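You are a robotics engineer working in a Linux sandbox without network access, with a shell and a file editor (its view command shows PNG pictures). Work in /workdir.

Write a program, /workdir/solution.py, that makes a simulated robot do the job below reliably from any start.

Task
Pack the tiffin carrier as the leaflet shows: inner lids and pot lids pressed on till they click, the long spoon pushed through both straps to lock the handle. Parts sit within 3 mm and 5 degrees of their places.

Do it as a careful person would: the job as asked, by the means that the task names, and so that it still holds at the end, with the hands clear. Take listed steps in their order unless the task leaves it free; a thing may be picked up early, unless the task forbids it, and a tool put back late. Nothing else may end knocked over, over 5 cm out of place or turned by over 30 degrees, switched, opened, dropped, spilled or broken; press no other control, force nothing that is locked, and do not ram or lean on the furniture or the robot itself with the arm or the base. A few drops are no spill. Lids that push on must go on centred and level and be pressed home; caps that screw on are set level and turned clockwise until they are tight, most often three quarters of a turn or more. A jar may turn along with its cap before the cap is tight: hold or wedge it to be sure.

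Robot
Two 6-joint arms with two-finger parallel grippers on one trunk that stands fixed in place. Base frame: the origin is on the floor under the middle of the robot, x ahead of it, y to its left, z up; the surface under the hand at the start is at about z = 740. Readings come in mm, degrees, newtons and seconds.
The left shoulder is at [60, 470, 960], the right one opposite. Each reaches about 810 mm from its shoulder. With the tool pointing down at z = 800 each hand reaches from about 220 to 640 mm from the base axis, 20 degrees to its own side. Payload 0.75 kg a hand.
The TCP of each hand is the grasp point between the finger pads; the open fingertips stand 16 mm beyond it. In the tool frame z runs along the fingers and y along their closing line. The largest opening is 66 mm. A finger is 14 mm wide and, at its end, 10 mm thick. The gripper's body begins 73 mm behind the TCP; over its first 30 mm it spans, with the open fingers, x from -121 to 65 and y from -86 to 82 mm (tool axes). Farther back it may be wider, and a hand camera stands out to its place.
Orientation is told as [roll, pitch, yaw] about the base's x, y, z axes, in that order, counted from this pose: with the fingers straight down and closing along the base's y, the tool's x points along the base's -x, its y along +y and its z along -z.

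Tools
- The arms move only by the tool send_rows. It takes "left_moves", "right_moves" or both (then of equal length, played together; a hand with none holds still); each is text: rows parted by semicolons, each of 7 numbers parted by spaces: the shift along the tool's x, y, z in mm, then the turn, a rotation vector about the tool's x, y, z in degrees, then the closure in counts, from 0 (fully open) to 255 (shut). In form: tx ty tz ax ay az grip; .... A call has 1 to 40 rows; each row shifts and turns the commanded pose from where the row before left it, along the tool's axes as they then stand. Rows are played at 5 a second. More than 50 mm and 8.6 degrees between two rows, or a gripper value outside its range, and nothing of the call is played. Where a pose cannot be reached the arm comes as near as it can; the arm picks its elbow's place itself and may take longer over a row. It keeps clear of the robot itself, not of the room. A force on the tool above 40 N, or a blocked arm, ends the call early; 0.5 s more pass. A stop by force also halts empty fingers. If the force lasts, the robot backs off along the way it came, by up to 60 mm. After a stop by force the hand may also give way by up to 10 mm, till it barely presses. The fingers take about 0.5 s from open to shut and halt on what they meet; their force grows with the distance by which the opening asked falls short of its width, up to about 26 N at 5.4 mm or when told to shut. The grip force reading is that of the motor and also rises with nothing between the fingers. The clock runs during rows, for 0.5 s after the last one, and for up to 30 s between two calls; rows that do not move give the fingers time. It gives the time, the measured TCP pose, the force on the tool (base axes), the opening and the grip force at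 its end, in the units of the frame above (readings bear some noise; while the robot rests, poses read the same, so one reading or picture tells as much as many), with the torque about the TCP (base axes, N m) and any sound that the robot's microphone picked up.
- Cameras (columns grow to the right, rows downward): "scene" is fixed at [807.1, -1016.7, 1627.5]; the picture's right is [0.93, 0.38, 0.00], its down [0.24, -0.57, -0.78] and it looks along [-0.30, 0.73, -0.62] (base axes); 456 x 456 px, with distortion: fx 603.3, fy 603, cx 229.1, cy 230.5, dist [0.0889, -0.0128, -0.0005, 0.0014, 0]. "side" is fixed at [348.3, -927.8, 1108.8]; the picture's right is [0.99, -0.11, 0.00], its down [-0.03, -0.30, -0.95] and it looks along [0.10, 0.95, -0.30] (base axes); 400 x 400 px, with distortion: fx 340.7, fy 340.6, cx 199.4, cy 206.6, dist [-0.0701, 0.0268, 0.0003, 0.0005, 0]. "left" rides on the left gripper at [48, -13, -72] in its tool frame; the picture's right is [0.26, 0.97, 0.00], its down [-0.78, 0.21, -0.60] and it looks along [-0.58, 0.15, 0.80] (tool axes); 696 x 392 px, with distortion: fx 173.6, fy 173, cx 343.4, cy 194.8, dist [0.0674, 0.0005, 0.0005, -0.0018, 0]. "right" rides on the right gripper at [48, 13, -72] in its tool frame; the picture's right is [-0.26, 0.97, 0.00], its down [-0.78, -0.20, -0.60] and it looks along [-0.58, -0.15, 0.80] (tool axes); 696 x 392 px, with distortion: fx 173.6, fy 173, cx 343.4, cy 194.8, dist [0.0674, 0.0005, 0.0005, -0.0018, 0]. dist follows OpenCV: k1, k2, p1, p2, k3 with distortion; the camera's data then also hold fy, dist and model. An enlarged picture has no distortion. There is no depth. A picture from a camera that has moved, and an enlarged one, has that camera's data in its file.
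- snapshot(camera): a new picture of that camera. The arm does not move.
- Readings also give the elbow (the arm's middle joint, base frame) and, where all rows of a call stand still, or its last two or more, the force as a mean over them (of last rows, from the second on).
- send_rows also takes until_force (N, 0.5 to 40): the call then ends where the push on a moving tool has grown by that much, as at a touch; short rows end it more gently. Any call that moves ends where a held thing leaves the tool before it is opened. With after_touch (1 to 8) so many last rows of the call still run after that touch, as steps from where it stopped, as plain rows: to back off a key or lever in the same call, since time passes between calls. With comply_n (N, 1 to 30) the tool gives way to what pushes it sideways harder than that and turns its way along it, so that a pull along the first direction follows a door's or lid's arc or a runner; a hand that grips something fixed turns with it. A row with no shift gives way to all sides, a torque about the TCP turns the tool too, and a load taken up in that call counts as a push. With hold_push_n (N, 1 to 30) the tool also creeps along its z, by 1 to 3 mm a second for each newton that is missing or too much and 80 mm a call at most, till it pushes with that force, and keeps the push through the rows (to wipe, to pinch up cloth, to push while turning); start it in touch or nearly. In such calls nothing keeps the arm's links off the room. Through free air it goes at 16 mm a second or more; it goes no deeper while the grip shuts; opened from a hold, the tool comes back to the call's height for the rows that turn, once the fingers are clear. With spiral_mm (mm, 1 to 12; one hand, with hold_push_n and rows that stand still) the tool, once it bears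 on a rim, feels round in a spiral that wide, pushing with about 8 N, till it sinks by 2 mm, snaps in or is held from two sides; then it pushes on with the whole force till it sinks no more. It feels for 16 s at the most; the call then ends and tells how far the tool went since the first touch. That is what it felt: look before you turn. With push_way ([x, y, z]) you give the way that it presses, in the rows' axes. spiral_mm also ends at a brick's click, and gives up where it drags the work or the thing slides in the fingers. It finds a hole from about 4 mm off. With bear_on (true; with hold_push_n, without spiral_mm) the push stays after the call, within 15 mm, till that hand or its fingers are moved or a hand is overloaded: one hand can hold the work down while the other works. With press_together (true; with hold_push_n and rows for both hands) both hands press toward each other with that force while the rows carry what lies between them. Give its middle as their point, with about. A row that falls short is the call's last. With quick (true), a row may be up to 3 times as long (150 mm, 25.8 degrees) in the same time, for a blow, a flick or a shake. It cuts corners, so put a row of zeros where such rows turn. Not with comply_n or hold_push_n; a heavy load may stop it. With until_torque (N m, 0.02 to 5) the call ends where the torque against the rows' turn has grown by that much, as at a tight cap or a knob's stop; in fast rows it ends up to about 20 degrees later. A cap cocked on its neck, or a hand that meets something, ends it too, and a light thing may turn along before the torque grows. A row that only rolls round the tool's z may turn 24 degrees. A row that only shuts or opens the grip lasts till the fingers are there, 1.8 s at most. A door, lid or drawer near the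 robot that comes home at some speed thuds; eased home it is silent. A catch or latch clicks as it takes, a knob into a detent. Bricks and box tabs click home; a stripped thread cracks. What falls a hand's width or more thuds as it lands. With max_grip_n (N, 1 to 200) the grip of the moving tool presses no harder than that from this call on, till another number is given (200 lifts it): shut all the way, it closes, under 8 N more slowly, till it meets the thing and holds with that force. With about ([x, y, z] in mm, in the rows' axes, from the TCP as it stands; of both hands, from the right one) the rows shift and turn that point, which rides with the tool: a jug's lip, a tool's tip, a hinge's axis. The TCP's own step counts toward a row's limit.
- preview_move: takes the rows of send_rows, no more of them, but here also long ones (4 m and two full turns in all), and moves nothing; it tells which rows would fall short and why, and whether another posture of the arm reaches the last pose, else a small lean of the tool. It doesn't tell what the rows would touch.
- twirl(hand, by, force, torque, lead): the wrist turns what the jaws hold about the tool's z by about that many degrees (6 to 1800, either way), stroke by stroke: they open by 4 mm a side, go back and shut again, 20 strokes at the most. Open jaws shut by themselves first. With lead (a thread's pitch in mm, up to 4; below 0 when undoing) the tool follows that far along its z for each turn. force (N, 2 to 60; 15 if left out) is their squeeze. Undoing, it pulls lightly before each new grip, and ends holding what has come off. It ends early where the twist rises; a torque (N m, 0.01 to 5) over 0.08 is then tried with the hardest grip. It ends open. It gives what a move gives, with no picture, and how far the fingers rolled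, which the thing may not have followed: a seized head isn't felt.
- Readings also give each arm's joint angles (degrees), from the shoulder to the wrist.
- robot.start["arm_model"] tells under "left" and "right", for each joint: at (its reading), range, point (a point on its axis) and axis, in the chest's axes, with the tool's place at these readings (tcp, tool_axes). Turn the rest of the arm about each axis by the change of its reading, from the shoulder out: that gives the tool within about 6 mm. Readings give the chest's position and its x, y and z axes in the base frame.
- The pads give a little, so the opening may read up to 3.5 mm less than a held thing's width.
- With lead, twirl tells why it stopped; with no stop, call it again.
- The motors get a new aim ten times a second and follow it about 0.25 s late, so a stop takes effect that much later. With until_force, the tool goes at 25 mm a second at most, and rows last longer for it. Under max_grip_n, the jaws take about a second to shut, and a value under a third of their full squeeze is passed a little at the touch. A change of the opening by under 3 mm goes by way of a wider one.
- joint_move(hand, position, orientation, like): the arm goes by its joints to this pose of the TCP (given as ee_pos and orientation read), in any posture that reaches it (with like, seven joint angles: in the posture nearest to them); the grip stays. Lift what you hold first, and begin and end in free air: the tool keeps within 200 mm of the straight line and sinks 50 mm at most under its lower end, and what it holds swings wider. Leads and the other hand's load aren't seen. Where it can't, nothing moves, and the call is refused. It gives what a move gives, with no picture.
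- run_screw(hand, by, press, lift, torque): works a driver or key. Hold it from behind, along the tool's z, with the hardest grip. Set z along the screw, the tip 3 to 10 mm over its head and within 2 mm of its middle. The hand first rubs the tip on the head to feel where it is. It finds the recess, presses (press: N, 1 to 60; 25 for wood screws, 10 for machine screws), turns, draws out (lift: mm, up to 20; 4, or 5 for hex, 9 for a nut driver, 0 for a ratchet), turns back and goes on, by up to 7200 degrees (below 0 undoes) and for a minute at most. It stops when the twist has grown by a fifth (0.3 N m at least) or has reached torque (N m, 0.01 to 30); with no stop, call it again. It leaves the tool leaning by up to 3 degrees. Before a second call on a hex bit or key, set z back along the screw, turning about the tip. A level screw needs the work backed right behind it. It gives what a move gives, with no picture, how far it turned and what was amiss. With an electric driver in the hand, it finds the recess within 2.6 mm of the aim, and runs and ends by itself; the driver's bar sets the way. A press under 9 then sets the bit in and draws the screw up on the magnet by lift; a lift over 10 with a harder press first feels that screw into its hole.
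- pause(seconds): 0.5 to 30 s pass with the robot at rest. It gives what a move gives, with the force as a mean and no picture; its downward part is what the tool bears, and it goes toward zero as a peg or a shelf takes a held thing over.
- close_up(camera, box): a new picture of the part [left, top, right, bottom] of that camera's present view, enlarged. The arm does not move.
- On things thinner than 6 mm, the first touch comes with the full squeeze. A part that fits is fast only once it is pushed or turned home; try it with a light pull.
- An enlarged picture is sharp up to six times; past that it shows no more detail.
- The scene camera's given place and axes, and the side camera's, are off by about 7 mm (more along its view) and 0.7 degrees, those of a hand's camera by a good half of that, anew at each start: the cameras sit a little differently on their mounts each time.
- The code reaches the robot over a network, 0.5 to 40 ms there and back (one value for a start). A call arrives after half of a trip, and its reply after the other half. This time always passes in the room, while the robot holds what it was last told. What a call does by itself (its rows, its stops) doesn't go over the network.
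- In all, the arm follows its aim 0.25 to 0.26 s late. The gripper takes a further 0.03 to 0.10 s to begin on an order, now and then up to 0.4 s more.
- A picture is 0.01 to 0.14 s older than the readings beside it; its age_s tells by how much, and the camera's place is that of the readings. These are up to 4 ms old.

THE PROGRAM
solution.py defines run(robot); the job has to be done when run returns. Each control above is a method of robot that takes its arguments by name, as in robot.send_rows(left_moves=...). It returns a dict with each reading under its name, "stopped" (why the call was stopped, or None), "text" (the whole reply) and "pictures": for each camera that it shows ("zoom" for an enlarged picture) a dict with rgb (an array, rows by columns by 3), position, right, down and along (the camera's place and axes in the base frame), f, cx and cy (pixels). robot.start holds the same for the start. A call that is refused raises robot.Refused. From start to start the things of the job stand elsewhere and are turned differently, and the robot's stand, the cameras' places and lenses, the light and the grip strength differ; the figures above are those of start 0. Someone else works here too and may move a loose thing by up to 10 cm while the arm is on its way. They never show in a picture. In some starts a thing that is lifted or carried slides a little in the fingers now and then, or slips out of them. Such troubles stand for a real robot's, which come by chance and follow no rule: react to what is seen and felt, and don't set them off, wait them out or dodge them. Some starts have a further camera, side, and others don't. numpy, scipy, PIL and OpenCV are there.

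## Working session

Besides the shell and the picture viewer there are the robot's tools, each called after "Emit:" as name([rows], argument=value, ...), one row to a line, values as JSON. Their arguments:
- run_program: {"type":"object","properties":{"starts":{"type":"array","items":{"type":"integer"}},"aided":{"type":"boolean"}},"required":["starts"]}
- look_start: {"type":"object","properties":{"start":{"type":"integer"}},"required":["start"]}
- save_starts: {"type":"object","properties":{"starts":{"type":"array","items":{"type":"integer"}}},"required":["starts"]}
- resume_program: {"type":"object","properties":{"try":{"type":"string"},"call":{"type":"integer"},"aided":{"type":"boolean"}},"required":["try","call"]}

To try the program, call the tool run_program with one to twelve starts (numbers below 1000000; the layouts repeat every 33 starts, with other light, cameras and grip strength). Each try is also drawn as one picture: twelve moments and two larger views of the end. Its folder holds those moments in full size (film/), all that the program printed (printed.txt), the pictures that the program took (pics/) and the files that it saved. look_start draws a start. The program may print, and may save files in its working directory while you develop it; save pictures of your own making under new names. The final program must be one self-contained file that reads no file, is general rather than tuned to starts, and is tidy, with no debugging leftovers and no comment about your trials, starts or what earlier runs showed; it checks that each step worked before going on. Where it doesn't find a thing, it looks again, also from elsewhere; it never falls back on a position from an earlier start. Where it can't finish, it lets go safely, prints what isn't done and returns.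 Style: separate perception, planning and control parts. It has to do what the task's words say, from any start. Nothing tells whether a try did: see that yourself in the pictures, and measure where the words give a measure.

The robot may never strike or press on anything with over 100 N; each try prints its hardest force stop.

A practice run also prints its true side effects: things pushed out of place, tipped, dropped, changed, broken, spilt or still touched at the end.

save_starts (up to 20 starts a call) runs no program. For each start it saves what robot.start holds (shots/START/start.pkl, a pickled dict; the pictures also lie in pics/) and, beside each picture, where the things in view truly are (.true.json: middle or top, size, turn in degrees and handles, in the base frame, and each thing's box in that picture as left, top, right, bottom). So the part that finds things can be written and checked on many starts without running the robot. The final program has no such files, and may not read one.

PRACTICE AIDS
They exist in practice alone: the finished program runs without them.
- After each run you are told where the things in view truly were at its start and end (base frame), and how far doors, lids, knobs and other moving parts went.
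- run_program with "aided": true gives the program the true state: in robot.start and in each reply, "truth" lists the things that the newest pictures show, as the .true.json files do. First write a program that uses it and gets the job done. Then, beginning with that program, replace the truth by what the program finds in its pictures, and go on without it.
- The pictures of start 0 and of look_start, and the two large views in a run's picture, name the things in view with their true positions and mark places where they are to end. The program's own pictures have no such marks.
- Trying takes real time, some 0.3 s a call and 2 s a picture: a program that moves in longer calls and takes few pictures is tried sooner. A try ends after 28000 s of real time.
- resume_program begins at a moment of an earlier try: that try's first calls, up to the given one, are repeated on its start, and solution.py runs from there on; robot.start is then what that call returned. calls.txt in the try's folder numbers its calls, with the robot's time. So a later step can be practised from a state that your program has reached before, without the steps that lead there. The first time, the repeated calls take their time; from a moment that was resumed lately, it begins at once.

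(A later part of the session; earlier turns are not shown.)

```bash
cd /workdir; cat src/b_things.py src/f_control.py
```

```text
# ======================================================================================
# The things: sizes, bodies and grasps
# ======================================================================================
# A round thing has its origin under its middle. The frame's, the handle's and the spoon's x
# runs along the line through the two straps, towards the spoon's bowl.

BOARD_TOP, TABLE_TOP = 750.0, 740.0
BOARD_HALF = np.array([430.0, 175.0])
STRAP_AT, STRAP_HALF, STRAP_TOP, STRAP_HOLE = 61.5, 9.0, 250.0, 236.0
FRAME_FLOOR, TIER_PITCH, TIER_HEIGHT, TIER_FLOOR, TIER_LEDGE = 4.0, 49.0, 54.0, 4.0, 31.0
POT_AT, POT_HEIGHT, POT_PLUG = 26.7, 25.0, 3.0
LID_HEIGHT = 28.0
HANDLE_GRIP = 46.5
SPOON_TIP, SPOON_BOWL, SPOON_DEPTH, SPOON_HOME = -100.0, 78.0, 6.0, 22.0
SPOON_ON_REST = shift(17, 0, 19)


def lathe(profile, spacing=7.0):
    """Points on the surface that a profile of (radius, z) sweeps about z."""
    points = []
    for a, b in zip(np.array(profile[:-1], float), np.array(profile[1:], float)):
        for f in np.linspace(0, 1, int(norm(b - a) / (1.6 * spacing)) + 2):
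            r, z = a + f * (b - a)
            points.append(ring(r, z, int(2 * np.pi * r / spacing) + 4))
    return np.unique(np.concatenate(points).round(2), axis=0)


def span(a, b, spacing=6.0):
    return np.linspace(a, b, int(abs(b - a) / spacing) + 2)


def rings(*levels, count=20):
    """Points on circles of (radius, z)."""
    return np.concatenate([ring(r, z, count) for r, z in levels])


def rod(*levels):
    """Points on circles of (radius, x) about the x axis."""
    return rings(*levels, count=16)[:, [2, 0, 1]]


# An edge is a row of 10: a point, the normals of the two faces that meet there, and how it looks
# (a bead is a rolled rim, which shows as a bright line).
ANY, BEAD, DARK, GREEN, BLUE = range(5)


def outline(corners, look=ANY, spacing=3.5):
    """The edges of a convex body; those that make its silhouette are chosen when it is seen."""
    hull, rows = ConvexHull(corners), []
    normals = hull.equations[:, :3]
    for face, k in itertools.product(range(len(normals)), range(3)):
        other = hull.neighbors[face, k]
        if other > face and normals[face] @ normals[other] < 0.9999:
            a, b = hull.points[np.delete(hull.simplices[face], k)]
            count = max(1, round(norm(b - a) / spacing))
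            rows += [np.r_[a + (i + 0.5) / count * (b - a), normals[face], normals[other], look] for i in range(count)]
    return np.array(rows)


def wire(a, b, radius):
    """The edges along a round wire between two points."""
    way = unit(np.subtract(b, a))
    circle = ring(radius, 0, 12) @ np.linalg.svd(way[None])[2][[1, 2, 0]]
    edges = outline(np.r_[a + circle, b + circle], spacing=4)
    return edges[np.abs(edges[:, 3:9].reshape(-1, 2, 3) @ way).max(1) < 0.1]


def crease(points, outwards, look=ANY):
    """A level edge that shows from every side, given its points and the way across it at each."""
    return np.c_[points, 0.01 * unit(outwards) + UP, 0.01 * unit(outwards) - UP, np.full(len(points), look)]


def rim(radius, z, count, look=ANY):
    return crease(ring(radius, z, count), ring(1, 0, count), look)


@dataclass(eq=False)
class Grasp:
    """The tool's pose in the thing's axes, and the openings before, in and after the hold."""
    pose: np.ndarray
    open_to: float
    width: float
    free_at: float
    cost: float = 0.0


def fingertips_at(place, tilt, heading=0.0, lean=0.0):
    """The tool pose whose fingertips' lowest corner is level with the place."""
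    return shift(*place) @ shift(z=6 * abs(np.sin(tilt))) @ tool(heading, tilt, lean) @ shift(z=-FINGERTIP)


TILTS = rad([-30, -15, 0, 8, 15, 22, 30, 40, 50, 58])


def tilt_cost(tilt):
    """Far tilted, the hand's camera sees a round thing edge on."""
    return 2.5 * tilt**2 - 3.0 * min(tilt, 0) + 60 * max(tilt - rad(32), 0)**2


def rim_grasps(radius, top, depth, open_to, free_at):
    """Pinches of a wall, reaching so deep below its top."""
    return [Grasp(fingertips_at((radius, way * 0.4 * depth * np.tan(tilt), top - depth), tilt, way * np.pi / 2),
                  open_to, 3.0, free_at, 2 * tilt_cost(tilt)) for tilt in TILTS[:-2] for way in (1, -1)]


def middle_grasps(z, width, open_to, free_at, reach=5.0):
    """Grasps across a round thing's axis, which crosses the pads `reach` behind their tips."""
    return [Grasp(shift(x=reach * np.sin(tilt)) @ fingertips_at((0, 0, z), tilt), open_to, width, free_at,
                  tilt_cost(tilt)) for tilt in TILTS]


def bar_grasps(place, width, open_to, free_at, leans, cost=0.0):
    return [Grasp(shift(*place) @ tool(np.pi, tilt, lean) @ shift(z=-6), open_to, width, free_at,
                  cost + tilt_cost(tilt) + 6 * lean**2)
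            for tilt in TILTS[2:-2] for lean in rad(leans)]


@dataclass(eq=False)
class Shape:
    """`turns` is the number of turns about z under which it looks the same; if all (0), so many `samples` are tried."""
    cloud: np.ndarray
    hulls: list
    edges: np.ndarray
    height: float
    radius: float
    grasps: list = field(default_factory=list)
    turns: int = 0
    samples: int = 36

    def symmetries(self):
        count = self.turns or self.samples
        return turn("z", np.arange(count) * 2 * np.pi / count)

    def leeway(self, sideways, height, lean, yaw):
        """How far off its pose may be, in mm and degrees; what lies on its round shaft may roll."""
        return np.array([sideways, sideways, height, max(lean, 8 * (self.turns == 1)), lean, yaw * (self.turns > 0)])


def tier_shape():
    edges = np.r_[rim(57.3, 53, 96, BEAD), outline(rings((54, 0), (58, 5), (58.4, 53), (57.6, 54.1), count=72), spacing=5)]
    return Shape(lathe([(54, 0), (58, 5), (58, 54)]), [Hull(rings((54, 0), (58.5, 5), (58.5, 54)), hollow=True)],
                 edges, TIER_HEIGHT, 58.5, rim_grasps(57.0, TIER_HEIGHT, 14, 22, 14))


def pot_shape():
    edges = np.r_[rim(23.35, 24.1, 64, BEAD), outline(rings((21.7, 2), (24.3, 24), (23.6, 25.1), count=48))]
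    return Shape(lathe([(22.2, 0), (24.5, 25)], 5), [Hull(rings((22.2, 0), (24.5, 25)), hollow=True)],
                 edges, POT_HEIGHT, 24.5, rim_grasps(23.0, POT_HEIGHT, 11, 16, 9), samples=72)


def lid_shape(radius, low, high, dome_top, knob, top, look):
    """A lid whose rim spans the heights from low to high, with a knob on its dome."""
    cloud = lathe([(radius, 0), (radius, high), (knob, dome_top), (knob, top), (0, top)])
    hulls = [Hull(rings((radius, low), (radius, high), (knob, dome_top))), Hull(rings((knob, dome_top), (knob, top)))]
    edges = outline(rings((radius, low), (radius, high), count=64), look, 6)
    return Shape(cloud, hulls, edges, top, radius, middle_grasps(dome_top + 2.5, 2 * knob, 2 * knob + 20, 2 * knob + 10))


def carrier_lid_shape():
    lid = lid_shape(58, 4, 7, 13.5, 14, LID_HEIGHT, ANY)
    knob = outline(rings((14, 13.5), (14, 26), (12.4, 27.6), count=32), DARK, 2.5)
    return replace(lid, edges=np.r_[lid.edges, rim(58, 7, 64), knob[knob[:, 2] > 14]], samples=90)


def frame_shape():
    sides = [x + np.array([-1.5, 1.5]) for x in (-STRAP_AT, STRAP_AT)]
    straps = [np.r_[box(xs, [-9, 9], [0, STRAP_TOP - 5.5]), box(xs, [-5, 5], [STRAP_TOP])] for xs in sides]
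    cloud = np.concatenate([box(xs, [-9, 0, 9], span(7, STRAP_TOP)) for xs in sides] + [lathe([(61, 3), (58, 7)])])
    bore = rod((4.65, 0))
    holes = [np.c_[bore + [x, 0, STRAP_HOLE], np.tile([face, 0, 0], (len(bore), 1)), -unit(bore), np.full(len(bore), ANY)]
             for xs in sides for x, face in zip(xs, (-1, 1))]
    foot = outline(rings((60.4, 1.8), (60.6, 4), count=64), spacing=6)
    edges = np.concatenate([outline(strap, spacing=6) for strap in straps] + holes + [foot])
    return Shape(cloud, [Hull(strap) for strap in straps], edges, STRAP_TOP, 63, turns=2)


def handle_shape():
    plate = box([-71, 71], [-16, 16], [0, 3])
    grip = rod((6.4, -31), (7.9, -29.5), (7.9, 29.5), (6.4, 31)) + [0, 0, HANDLE_GRIP]
    cloud = np.concatenate([box(span(-71, 71), [-16, 0, 16], [3]), box([-46, 46], [-13, 13], span(3, 36)),
                            box(span(-38, 38), [-7, 7], [40, 53])])
    slots = [crease(box([x + side * 2.7], span(-9, 9, 2), [3]), np.array([[side, 0, 0]] * 11))
             for x in (-STRAP_AT, STRAP_AT) for side in (-1, 1)]
    bends = box([-1, 1], [-1, 1], [1])[:, None] * [(45.5, 11.8, 7), (44, 10.2, 34.2), (31, 3.5, 44.2)]
    legs = [wire(a, b, 1.9) for leg in bends for a, b in zip(leg[:-1], leg[1:])]
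    edges = np.concatenate([outline(plate), outline(grip, DARK, 2.5), *slots, *legs])
    return Shape(cloud, [Hull(plate), Hull(grip)], edges, 54, 73,
                 bar_grasps((12, 0, HANDLE_GRIP), 16, 40, 28, [-30, -15, 0, 15, 30]), turns=2)


def spoon_shape():
    shaft = rod((1, SPOON_TIP), (3, SPOON_TIP + 7), (3, 56))
    bowl = np.r_[ring(1, 0, 32) * [22, 15, 0] + [SPOON_BOWL, 0, 0], [[SPOON_BOWL, 0, -SPOON_DEPTH]]]
    cloud = np.concatenate([box(span(SPOON_TIP, 56), [-3, 3], [3]), bowl])
    deep, shallow = (bar_grasps((SPOON_BOWL, 0, z), 30, 50, 42, [0], cost=z) for z in (0, 5.5))
    return Shape(cloud, [Hull(shaft), Hull(bowl)], np.r_[outline(shaft), outline(bowl)], 0, 100, deep + shallow, turns=1)


def rest_shape():
    base = box([-66, 66], [-17, 17], [0, 4])
    cloud = np.concatenate([box(span(-66, 66), [-17, 0, 17], [4]), box([-64, -56, 56, 64], span(-15, 15), [20])])
    return Shape(cloud, [Hull(base)], outline(base), 20, 68, turns=2)


def board_shape():
    slab = box(*(np.outer(BOARD_HALF, [-1, 1])), [TABLE_TOP - BOARD_TOP, 0])
    return Shape(slab, [], outline(slab, BLUE, 12), 0, 0, turns=2)


SHAPES = {
    "frame": frame_shape(), "tier": tier_shape(), "pot": pot_shape(), "handle": handle_shape(),
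    "inner lid": lid_shape(53.5, 0, 2, 2, 8, 17, ANY), "pot lid": lid_shape(24.5, POT_PLUG, 6, 6, 7, 20, GREEN),
    "carrier lid": carrier_lid_shape(), "spoon": spoon_shape(), "rest": rest_shape(), "board": board_shape(),
}


@dataclass(eq=False)
class Thing:
    name: str
    kind: str
    pose: np.ndarray
    packed: bool = False
    closed: bool = False

    @property
    def shape(self):
        return SHAPES[self.kind]

    @property
    def place(self):
        return self.pose[:3, 3]

    def cloud(self):
        return apply(self.pose, self.shape.cloud)


def called(things, name):
    return next((thing for thing in things if thing.name == name), None)


@dataclass
class Step:
    """One step of the leaflet: a thing, its seat in the frame's axes, and the tier or frame that it goes `into`.

    A lid that clicks names the thing that it `closes`.
    """
    name: str
    kind: str
    seat: np.ndarray
    into: str
    closes: str = None


def leaflet():
    rice, dal, rasam, empty, lid = FRAME_FLOOR + TIER_PITCH * np.arange(5)
    pots = empty + TIER_FLOOR
    pot_lids = pots + POT_HEIGHT - POT_PLUG
    return [
        Step("rice tier", "tier", shift(z=rice), "frame"),
        Step("dal tier", "tier", shift(z=dal), "rice tier"),
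        Step("dal tier's inner lid", "inner lid", shift(z=dal + TIER_LEDGE), "dal tier", "dal tier"),
        Step("rasam tier", "tier", shift(z=rasam), "dal tier"),
        Step("rasam tier's inner lid", "inner lid", shift(z=rasam + TIER_LEDGE), "rasam tier", "rasam tier"),
        Step("empty tier", "tier", shift(z=empty), "rasam tier"),
        Step("cashew pot", "pot", shift(POT_AT, 0, pots), "empty tier"),
        Step("spice pot", "pot", shift(-POT_AT, 0, pots), "empty tier"),
        Step("cashew pot's lid", "pot lid", shift(POT_AT, 0, pot_lids), "empty tier", "cashew pot"),
        Step("spice pot's lid", "pot lid", shift(-POT_AT, 0, pot_lids), "empty tier", "spice pot"),
        Step("carrier lid", "carrier lid", shift(z=lid), "empty tier"),
        Step("handle", "handle", shift(z=lid + LID_HEIGHT), "frame"),
        Step("spoon", "spoon", shift(SPOON_HOME, 0, STRAP_HOLE), "frame"),
    ]


@lru_cache(maxsize=None)
def finger_hulls(opening):
    """The two fingers, in the tool's axes."""
    levels = [(FINGERTIP, 6, 0, 3), (0, 11, 0, 10), (-30, 22, 3, 21), (-50, 30, 5, 27), (-73, 26, 5, 28)]
    corners = np.concatenate([box([-w, w], [opening / 2 + a, opening / 2 + b], [z]) for z, w, a, b in levels])
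    return [Hull(corners), Hull(corners * [1, -1, 1])]


@lru_cache(maxsize=None)
def jaws_hull(opening):
    """The two fingers with the gap between them."""
    return Hull(np.concatenate([finger.corners for finger in finger_hulls(opening)]))


def finger_edges(opening):
    """The two straight edges of each fingertip that stand against the background in the hand's camera."""
    back, rows = span(2, 18, 2), []
    for x, y, dx, dy, out in ((5.05, 0.5, 0.157, 0.595, (1, 0.3, 0)), (-5.0, -0.2, -0.46, 0.138, (0, -1, 0))):
        across = unit(np.cross([dx, dy, -1], out))
        outward = unit(np.cross(across, [dx, dy, -1]))
        points = np.c_[x + dx * back, opening / 2 + y + dy * back, FINGERTIP - back]
        rows.append(np.c_[points, np.tile(np.r_[0.01 * outward + across, 0.01 * outward - across, DARK], (len(back), 1))])
    one = np.concatenate(rows)
    return np.r_[one, one * [1, -1, 1, 1, -1, 1, 1, -1, 1, 1]]


@lru_cache(maxsize=None)
def body_hulls(side):
    """The gripper's rail, motor and two cameras, in the tool's axes."""
    camera_y = 13 if side == "right" else -13
    return [Hull(box([-36, 30], [-79, 79], [-100, -73])), Hull(box([-40, 24], [-30, 30], [-200, -100])),
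            Hull(box([-120, -38], [-27, 27], [-146, -97])),
            Hull(box([20, 66], [camera_y - 15, camera_y + 15], [-98, -70]))]


# ======================================================================================
# Control: one arm
# ======================================================================================

class Mishap(Exception):
    """Something did not go as planned."""


class NoWay(Mishap):
    """No clear way was found, and nothing has moved."""


class Link:
    """The robot, with its newest readings and the sounds since they were last cleared."""

    def __init__(self, robot):
        self.robot, self.readings, self.sounds = robot, robot.start, ""

    def play(self, side, rows):
        try:
            self.readings = self.robot.send_rows(**{side + "_moves": ";".join(rows)})
        except self.robot.Refused as refusal:
            raise Mishap(f"a move was refused ({refusal})")
        self.sounds += str(self.readings.get("heard") or "")
        return self.readings["stopped"]

    def picture(self, camera, place, points=None):
        """A picture from a camera that has a pose, enlarged on some points as far as they allow."""
        lens = self.robot.start["pictures"][camera]
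        size = np.array(lens["rgb"].shape[1::-1])
        seen = apply(inv(place), np.zeros((0, 3)) if points is None else points)
        seen = seen[(seen[:, 2] > 20) & (np.abs(seen[:, :2]) < 0.45 * size / lens["f"] * seen[:, 2:]).all(1)]
        low, high = np.zeros(2), size
        if len(seen):
            matrix = np.array([[lens["f"], 0, lens["cx"]], [0, lens["fy"], lens["cy"]], [0, 0, 1]])
            pixels = cv2.projectPoints(seen, np.zeros(3), np.zeros(3), matrix, np.array(lens["dist"], float))[0][:, 0]
            margin = 6 + 14 * lens["f"] / np.median(seen[:, 2])
            half = size / 2 * np.clip(((np.ptp(pixels, axis=0) + margin) / size).max(), 1 / 6, 1)
            middle = np.clip((pixels.min(0) + pixels.max(0)) / 2, half, size - half)
            low, high = middle - half, middle + half
        return self.robot.close_up(camera=camera, box=[int(edge) for edge in (*low, *high)])["pictures"]["zoom"]

    def tool(self, side):
        attitude = Rotation.from_euler("xyz", self.readings[side + "_orientation"], degrees=True).as_matrix()
        return pose(attitude @ DOWN[:3, :3], self.readings[side + "_ee_pos"])


def paced(keys, speed):
    """One pose a row along a path, at no more than `speed` mm a row, and slowly at its ends and corners."""
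    poses = densify(keys, 1.0, rad(0.3))
    steps = np.diff(poses[:, :3, 3], axis=0)
    turns = np.arccos(np.clip((np.einsum("nij,nij->n", poses[1:, :3, :3], poses[:-1, :3, :3]) - 1) / 2, -1, 1))
    lengths = np.maximum(np.maximum(norm(steps, axis=1), 280 * turns), 1e-6)
    along = np.r_[0, np.cumsum(lengths)]
    limits = np.full(len(along), float(speed))
    limits[[0, -1]] = min(4, speed)
    real = np.nonzero(norm(steps, axis=1) > 0.05)[0]
    kinks = norm(np.diff(unit(steps[real]), axis=0), axis=1)
    limits[real[1:]] = np.clip(6 / (kinks + 1e-6), min(4, speed), speed)
    speeds = np.sqrt((limits**2 + 14 * np.abs(along[:, None] - along)).min(1))
    times = np.r_[0, np.cumsum(2 * lengths / (speeds[1:] + speeds[:-1]))]
    count = max(1, int(np.ceil(times[-1] - 0.01)))
    return poses[np.minimum(np.searchsorted(times, np.arange(1, count + 1) * times[-1] / count - 1e-9), len(times) - 1)]


class Arm:
    """Moves one hand to true poses, making up for its soft joints' sag and play, and takes its pictures."""
    PLAY = rad([0.15, 0.7, 0.45, 0.15, 0.2, 0.15])
    STIFFNESS = deg([2000, 4500, 2300, 900, 1200, 300])

    def __init__(self, link, side):
        self.link, self.side = link, side
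        self.model = ArmModel(side, inv(link.tool(side)) @ camera_pose(link.robot.start["pictures"][side]))
        self.command, self.sag, self.lead, self.closure = self.joints, np.zeros(6), np.zeros(6), 0
        self.aimed = self.joints

    @property
    def joints(self):
        return inverse(self.side, self.link.tool(self.side))

    @property
    def pose(self):
        return self.model.tool(self.joints)

    @property
    def width(self):
        return self.link.readings[self.side + "_grip_width"]

    def send(self, commands):
        poses = forward(self.side, np.array([self.command, *commands]))
        steps = [untwist(inv(A) @ B) for A, B in zip(poses[:-1], poses[1:])]
        rows = [" ".join(f"{v:.4f}" for v in (*step[:3], *deg(step[3:]))) + f" {self.closure}" for step in steps]
        for first in range(0, len(rows), 40):
            stopped = self.link.play(self.side, rows[first:first + 40])
            if stopped:
                self.command = self.aimed = self.joints
                raise Mishap(stopped)
            self.command = commands[min(first + 40, len(rows)) - 1]

    def drive(self, path):
        """Runs through joint angles, leading each joint by its play in the way that it turns."""
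        commands = []
        for q in path:
            change = q - self.aimed
            self.lead = self.lead + np.clip(np.abs(change) / rad(0.12), 0, 1) * (np.sign(change) * self.PLAY - self.lead)
            self.aimed = q
            commands.append(q + self.lead + self.sag)
        self.send(commands)

    def move(self, *poses, speed=32):
        """Moves through free air, and learns from where the hand ends how the joints sag."""
        self.aimed = begun = self.joints
        self.lead = np.clip(self.command - begun - self.sag, -self.PLAY, self.PLAY)
        self.sag = self.command - begun - self.lead
        self.drive(self.model.joints(paced([self.pose, *poses], speed)))
        turned = np.abs(self.joints - begun)
        gain = np.select([turned > rad(3), turned > rad(0.15)], [0.8, 0.4], 0.25)
        self.sag = self.sag + gain * (self.aimed - self.joints)

    def glide(self, goal, way, distances):
        """Closes in on a pose by short moves, each of which mends the sideways error of the last."""
        for distance in distances:
            self.move(shift(*way * distance) @ goal, speed=4)

    def bear(self, goal, force=0.0):
        """Goes to a pose while in touch with something, and bears down on it with a force (N)."""
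        q = self.model.joints(goal)
        aim = q - force * jacobian(self.side, q, goal[:3, 3])[2] / self.STIFFNESS
        size = separation(forward(self.side, aim), forward(self.side, self.aimed))[0]
        self.drive(np.linspace(self.aimed, aim, int(size / 2.5) + 2)[1:])

    def sink(self, goal, height):
        """Goes down to a pose from a height over it, unless the hand is held up; returns the height that is left."""
        for aim in np.arange(height, -6, -6):
            self.bear(shift(z=aim) @ goal)
            if self.pose[2, 3] - goal[2, 3] > aim + 5:
                break
        return self.pose[2, 3] - goal[2, 3]

    def grip(self, opening):
        self.closure = int(round(np.interp(opening, [0, 10, 17, 33, 49, 66], [255, 220, 190, 128, 64, 0])))
        self.send([self.command])

    def snap(self, points=None):
        return self.link.picture(self.side, self.pose @ self.model.mount(), points)

    def look(self, points=None):
        return View(self.snap(points), self.model, max(self.width, 0))
```

```bash
cd /workdir; cat src/c_perception.py
```

```text
# ======================================================================================
# Perception: models' edges fitted to the hand cameras' pictures
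# ======================================================================================

def camera_pose(picture):
    u, _, v = np.linalg.svd(np.transpose([picture["right"], picture["down"], picture["along"]]))
    return pose(u @ v, picture["position"])


class Unknown:
    """Some numbers to be fitted: their present values and how far off zero they may be."""

    def __init__(self, spread):
        self.spread = np.array(spread, float)
        self.error = np.zeros(len(spread))


class ArmModel(Unknown):
    """Where a hand and its camera truly are, given the motors' readings.

    The errors are those of the joints' zeros, of the arm's foot and of the camera's mount.
    The tool is reckoned between the fingertips, which lie a little beside the wrist's axis.
    """
    BESIDE = shift(3.3, 0.7)

    def __init__(self, side, told_mount):
        super().__init__(np.r_[rad([0.7, 0.7, 0.7, 3, 3, 3]), [5, 5, 5], [4, 4, 4], rad([0.5, 0.5, 0.5])])
        self.side, self.told_mount = side, told_mount

    def tool(self, q):
        return shift(*self.error[6:9]) @ forward(self.side, q + self.error[:6]) @ self.BESIDE

    def joints(self, T):
        return inverse(self.side, shift(*-self.error[6:9]) @ T @ inv(self.BESIDE)) - self.error[:6]

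    def mount(self):
        return shift(*self.error[9:12]) @ inv(self.BESIDE) @ self.told_mount @ twist(np.r_[0, 0, 0, self.error[12:]])

    def joints_in(self, picture):
        return inverse(self.side, camera_pose(picture) @ inv(self.told_mount))


class View:
    """An undistorted picture from a hand's camera."""

    def __init__(self, picture, model, opening):
        self.model, self.opening, self.hand = model, opening, finger_hulls(round(opening))
        self.q = model.joints_in(picture)
        self.read(picture)

    def read(self, picture):
        self.f, self.middle = picture["f"], np.array([picture["cx"], picture["cy"]])
        lab = cv2.cvtColor(np.asarray(picture["rgb"], np.float32) / 255, cv2.COLOR_RGB2Lab)
        self.lab = cv2.GaussianBlur(lab, (0, 0), 0.6)
        self.size = np.array(lab.shape[1::-1])

    def tool(self):
        return self.model.tool(self.q)

    def mount(self):
        return self.model.mount()

    def camera(self):
        return self.tool() @ self.mount()

    def pixels(self, points):
        """Pixels of points given in the camera's axes."""
        return points[..., :2] / np.maximum(points[..., 2:], 1) * self.f + self.middle

    def colours(self, pixels):
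        return cv2.remap(self.lab, pixels.astype(np.float32), None, cv2.INTER_LINEAR, borderMode=cv2.BORDER_REPLICATE)

    def free(self):
        """A mask of the picture without the fingers."""
        mask = np.ones(self.lab.shape[:2], np.uint8)
        for hull in self.hand:
            corners = apply(inv(self.mount()), hull.corners)
            points = np.linspace(corners[:, None], corners[None], 8).reshape(-1, 3)
            cv2.fillConvexPoly(mask, cv2.convexHull(self.pixels(points[points[:, 2] > 5]).astype(np.int32)), 0)
        return mask

    def shows(self, points, others=(), own=()):
        """Which points (camera's axes) are in the picture, and not behind the hand or a (shape, pose) body."""
        pixels = self.pixels(points)
        shown = (points[:, 2] > 15) & ((pixels > 3) & (pixels < self.size - 4)).all(1)
        blockers = [(shape.hulls, inv(T), 1.2, 6) for shape, T in others] + [(shape.hulls, inv(T), -0.8, 6) for shape, T in own]
        for hulls, from_camera, swell, short in [(self.hand, self.mount(), 1.0, 0), *blockers]:
            for hull in hulls:
                shown[shown] = ~hull.hides(from_camera[:3, 3], apply(from_camera, points[shown]), swell, short)
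        return shown


class Watch(View):
    """A picture from afar of the hand that took another view. Its model is how far off its camera is for that hand."""

    def __init__(self, picture, camera, view, doubt=1.0):
        self.model = Unknown(doubt * np.r_[5, 5, 8, rad([0.3, 0.3, 0.3])])
        self.working, side = view.tool(), view.model.side
        self.told_mount = inv(self.working) @ camera
        joints = apply(inv(self.working), [wrist_of(self.working), elbow_of(side, view.q), SHOULDER[side]])
        knuckles = joints[:, None] + box(*[[-35, 35]] * 3)
        self.hand = [*view.hand, *body_hulls(side), *(Hull(np.r_[a, b]) for a, b in zip(knuckles[:-1], knuckles[1:]))]
        self.read(picture)

    def tool(self):
        return self.working

    def mount(self):
        return self.told_mount @ twist(self.model.error)

    def move(self, change):
        """Moves the camera along with what it was fitted to."""
        self.told_mount = inv(self.working) @ change @ self.working @ self.told_mount


class Target(Unknown):
    """A rigid group of (shape, pose) parts. With a parent, it rides on that target and starts in its axes."""

    def __init__(self, parts, start, spread, pivot=(0, 0, 0), parent=None):
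        super().__init__(np.r_[spread[:3], rad(spread[3:])])
        self.parts, self.start, self.parent = parts, start, parent
        self.to_pivot, self.from_pivot = shift(*pivot), shift(*np.negative(pivot))
        self.seen = self.agreement = 0.0

    def pose(self):
        own = self.start @ self.to_pivot @ twist(self.error) @ self.from_pivot
        return self.parent.pose() @ own if self.parent else own

    def in_camera(self, view):
        return inv(view.camera()) @ self.pose()

    def bodies(self, view):
        T = self.in_camera(view)
        return [(shape, T @ part) for shape, part in self.parts]

    def edges(self, view, others):
        """The edges that show past other bodies: points, tangents and outward ways in the camera's axes, and looks.

        Where an edge lies against another body it is left out.
        """
        own = self.bodies(view)
        parts = [silhouette(shape.edges, T) for shape, T in own]
        rows, owners = np.concatenate(parts), np.repeat(np.arange(len(own)), [len(part) for part in parts])
        shown = view.shows(rows[:, :3], others, own)
        for k, (shape, T) in enumerate([*own, *others]):
            for hull in shape.hulls:
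                shown[shown] = (owners[shown] == k) | (np.abs(hull.distance(apply(inv(T), rows[shown, :3]))) > 2.0)
        return rows[shown]

    @property
    def found(self):
        return self.seen >= 20 and self.agreement > 0.6

    @property
    def absent(self):
        return self.seen >= 40 and self.agreement < 0.45


class Fingers(Target):
    """The fingertips, whose place in the picture tells how the camera sits on the hand."""

    def __init__(self):
        super().__init__([], np.eye(4), np.zeros(6))

    def in_camera(self, view):
        return inv(view.mount())

    def edges(self, view, others):
        return silhouette(finger_edges(view.opening), self.in_camera(view))


def silhouette(edges, T):
    """Of a shape's edges, those that part a face seen from a face turned away, as the camera has them."""
    eye = inv(T)[:3, 3] - edges[:, :3]
    edges = edges[(edges[:, 3:6] * eye).sum(1) * (edges[:, 6:9] * eye).sum(1) < 0]
    one, other = edges[:, 3:6] @ T[:3, :3].T, edges[:, 6:9] @ T[:3, :3].T
    return np.c_[apply(T, edges[:, :3]), unit(np.cross(one, other)), unit(one + other), edges[:, 9]]


FINEST_MM, FINEST_PIXELS = 0.3, 0.5
OUTWARD_CHANGE = {DARK: [1, 0, 0], GREEN: [0, 1, 0], BLUE: [0, 0, 1]}


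def edge_strengths(profiles, looks):
    """How much each place on the colour profiles looks like the edge that is sought there."""
    change = profiles[:, 8:-4] - profiles[:, 4:-8]
    strength = norm(change, axis=2)
    for look, way in OUTWARD_CHANGE.items():
        strength[looks == look] = change[looks == look] @ way
    light = cv2.blur(profiles[..., 0], (3, 1))
    sides = light[:, :-12], light[:, 12:]
    bright = light[:, 6:-6] - 0.7 * np.maximum(*sides) - 0.3 * np.minimum(*sides)
    strength[looks == BEAD] = 1.5 * bright[looks == BEAD]
    return strength


class Match:
    """Where a target's edges may truly lie in a view, and how the unknowns would move them.

    Distances count in steps across the edge, each the finest that the picture and the models allow.
    """

    def __init__(self, view, target, others, unknowns, reach=None):
        edges = target.edges(view, others)
        across = np.cross(edges[:, 3:6], unit(edges[:, :3]))
        edges = edges[norm(across, axis=1) > 0.12]
        points, pixels = edges[:, :3], view.pixels(edges[:, :3])
        along = unit(view.pixels(points + 0.1 * edges[:, 3:6]) - pixels)
        normal = along[:, ::-1] * [-1, 1]
        normal *= np.sign((normal * (view.pixels(points + 0.1 * edges[:, 6:9]) - pixels)).sum(1, keepdims=True))
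        gradient = np.c_[normal, -(normal * points[:, :2]).sum(1) / points[:, 2]] * view.f / points[:, 2:]
        step = np.maximum(FINEST_PIXELS, FINEST_MM * norm(gradient, axis=1))[:, None]
        self.rates = self.differentiate(view, target, unknowns, points, gradient / step)
        self.target, self.view, self.pixels, self.count = target, view, pixels, len(points)
        if reach is None:
            spread = np.concatenate([unknown.spread for unknown in unknowns])
            reach = min(2.5 * norm(self.rates * spread, axis=1).max(initial=0) + 4, 90)
        offsets = np.arange(-int(reach) - 7, int(reach) + 8)
        self.offsets, self.strengths = np.zeros((2, self.count, 6))
        if self.count:
            lines = pixels[:, None] + offsets[:, None] * (step * normal)[:, None]
            profiles = sum(view.colours(lines + k * (step * along)[:, None]) for k in (-2.5, 0, 2.5)) / 3
            self.pick_peaks(edge_strengths(profiles, edges[:, 9]), offsets[7:-7])

    @staticmethod
    def differentiate(view, target, unknowns, points, gradient):
        back = inv(target.in_camera(view))
        columns = []
        for unknown in unknowns:
            for k, spread in enumerate(unknown.spread):
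                if unknown in (target, target.parent, view.model):
                    unknown.error[k] += 1e-5
                    moved = apply(target.in_camera(view) @ back, points)
                    unknown.error[k] -= 1e-5
                    columns.append(((moved - points) * gradient).sum(1) / 1e-5)
                else:
                    columns.append(np.zeros(len(points)))
        return np.transpose(columns)

    def pick_peaks(self, strength, offsets):
        before, here, after = strength[:, :-2], strength[:, 1:-1], strength[:, 2:]
        peaks = np.where((here > before) & (here >= after), np.maximum(here - 1.5, 0), 0)
        exact = offsets + 0.5 * (after - before) / np.maximum(2 * here - before - after, 1e-3)
        best = np.argsort(-peaks, axis=1)[:, :6]
        peaks = np.take_along_axis(peaks, best, 1)
        self.offsets, self.strengths = np.take_along_axis(exact, best, 1) * (peaks > 0), peaks / (peaks + 5)


def stack(matches):
    return [np.concatenate([getattr(m, name) for m in matches]) for name in ("rates", "offsets", "strengths")]


def scatter_search(rates, offsets, strengths, spread):
    """The change of the unknowns that lays most edges on peaks, by ever finer random trials."""
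    random = np.random.default_rng(0)
    keep = random.permutation(len(rates))[:160]
    rates, offsets, strengths = (a[keep].astype(np.float32) for a in (rates * spread, offsets, strengths))
    stiffness = rates.T.astype(float) @ rates / len(rates)
    trials = 1.2 * random.normal(size=(1500, len(spread)))
    for width in np.geomspace(max(np.sqrt(np.trace(stiffness)) / 4, 1.5), 1.2, 4):
        misses = (trials.astype(np.float32) @ rates.T)[..., None] - offsets
        score = (strengths / (1 + (misses / width)**2)).max(2).mean(1) - 0.004 * (trials**2).sum(1)
        best = trials[np.argsort(-score)[:25]]
        jitter = np.linalg.cholesky(inv(8 * stiffness / width**2 + 3 * np.eye(len(spread))))
        trials = np.r_[best, np.repeat(best, 16, axis=0) + random.normal(size=(400, len(spread))) @ jitter.T]
    return best[0] * spread


def pull_to_peaks(rates, offsets, strengths, spread, error, widths):
    """The change of the unknowns that draws the edges onto the peaks near them, and its covariance."""
    rates, change = rates * spread, np.zeros(len(spread))
    for width in widths:
        misses = offsets - (rates @ change)[:, None]
        pulls = strengths**2 * np.exp(-0.5 * (misses / width)**2)
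        pulls /= (pulls.sum(1, keepdims=True) + 0.08) * max(width, 3.0)**2
        stiffness = rates.T @ (rates * pulls.sum(1)[:, None]) + np.eye(len(spread))
        change += np.linalg.solve(stiffness, rates.T @ (pulls * misses).sum(1) - change - error / (spread + 1e-9))
    return change * spread, inv(stiffness) * np.outer(spread, spread)


def fit(views, targets, others=(), unknowns=None, widths=(3, 2, 1.5), search=True):
    """Fits the targets (or other unknowns) to the views; `others` are targets that only hide things.

    Each target is told how many edge points were `seen` and what share of them found `agreement`.
    """
    unknowns = unknowns or targets

    def match(chosen, free, reach):
        matches = []
        for view in views:
            bodies = [(owner, body) for owner in [*targets, *others] for body in owner.bodies(view)]
            matches += [Match(view, target, [body for owner, body in bodies if owner is not target], free, reach)
                        for target in chosen]
        return matches

    for unknown in unknowns if search else ():
        rates, offsets, strengths = stack(match([unknown] if unknown in targets else targets, [unknown], None))
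        if len(rates) > 8:
            unknown.error += scatter_search(rates, offsets, strengths, unknown.spread)
    for width in widths:
        matches = match(targets, unknowns, 2.5 * width + 3)
        spread, error = (np.concatenate([getattr(u, name) for u in unknowns]) for name in ("spread", "error"))
        change, covariance = pull_to_peaks(*stack(matches), spread, error, [width] * 6)
        ends = np.cumsum([len(unknown.spread) for unknown in unknowns])[:-1]
        for unknown, part, doubt in zip(unknowns, np.split(change, ends), np.split(np.sqrt(np.diag(covariance)), ends)):
            unknown.error, unknown.doubt = unknown.error + part, doubt
    for target in targets:
        rates, offsets, strengths = stack([m for m in matches if m.target is target])
        near = np.abs(offsets - (rates @ change)[:, None]) < 2.0
        target.seen, target.agreement = len(rates), (near & (strengths > 0.25)).any(1).sum() / max(len(rates), 1)
    return matches
```

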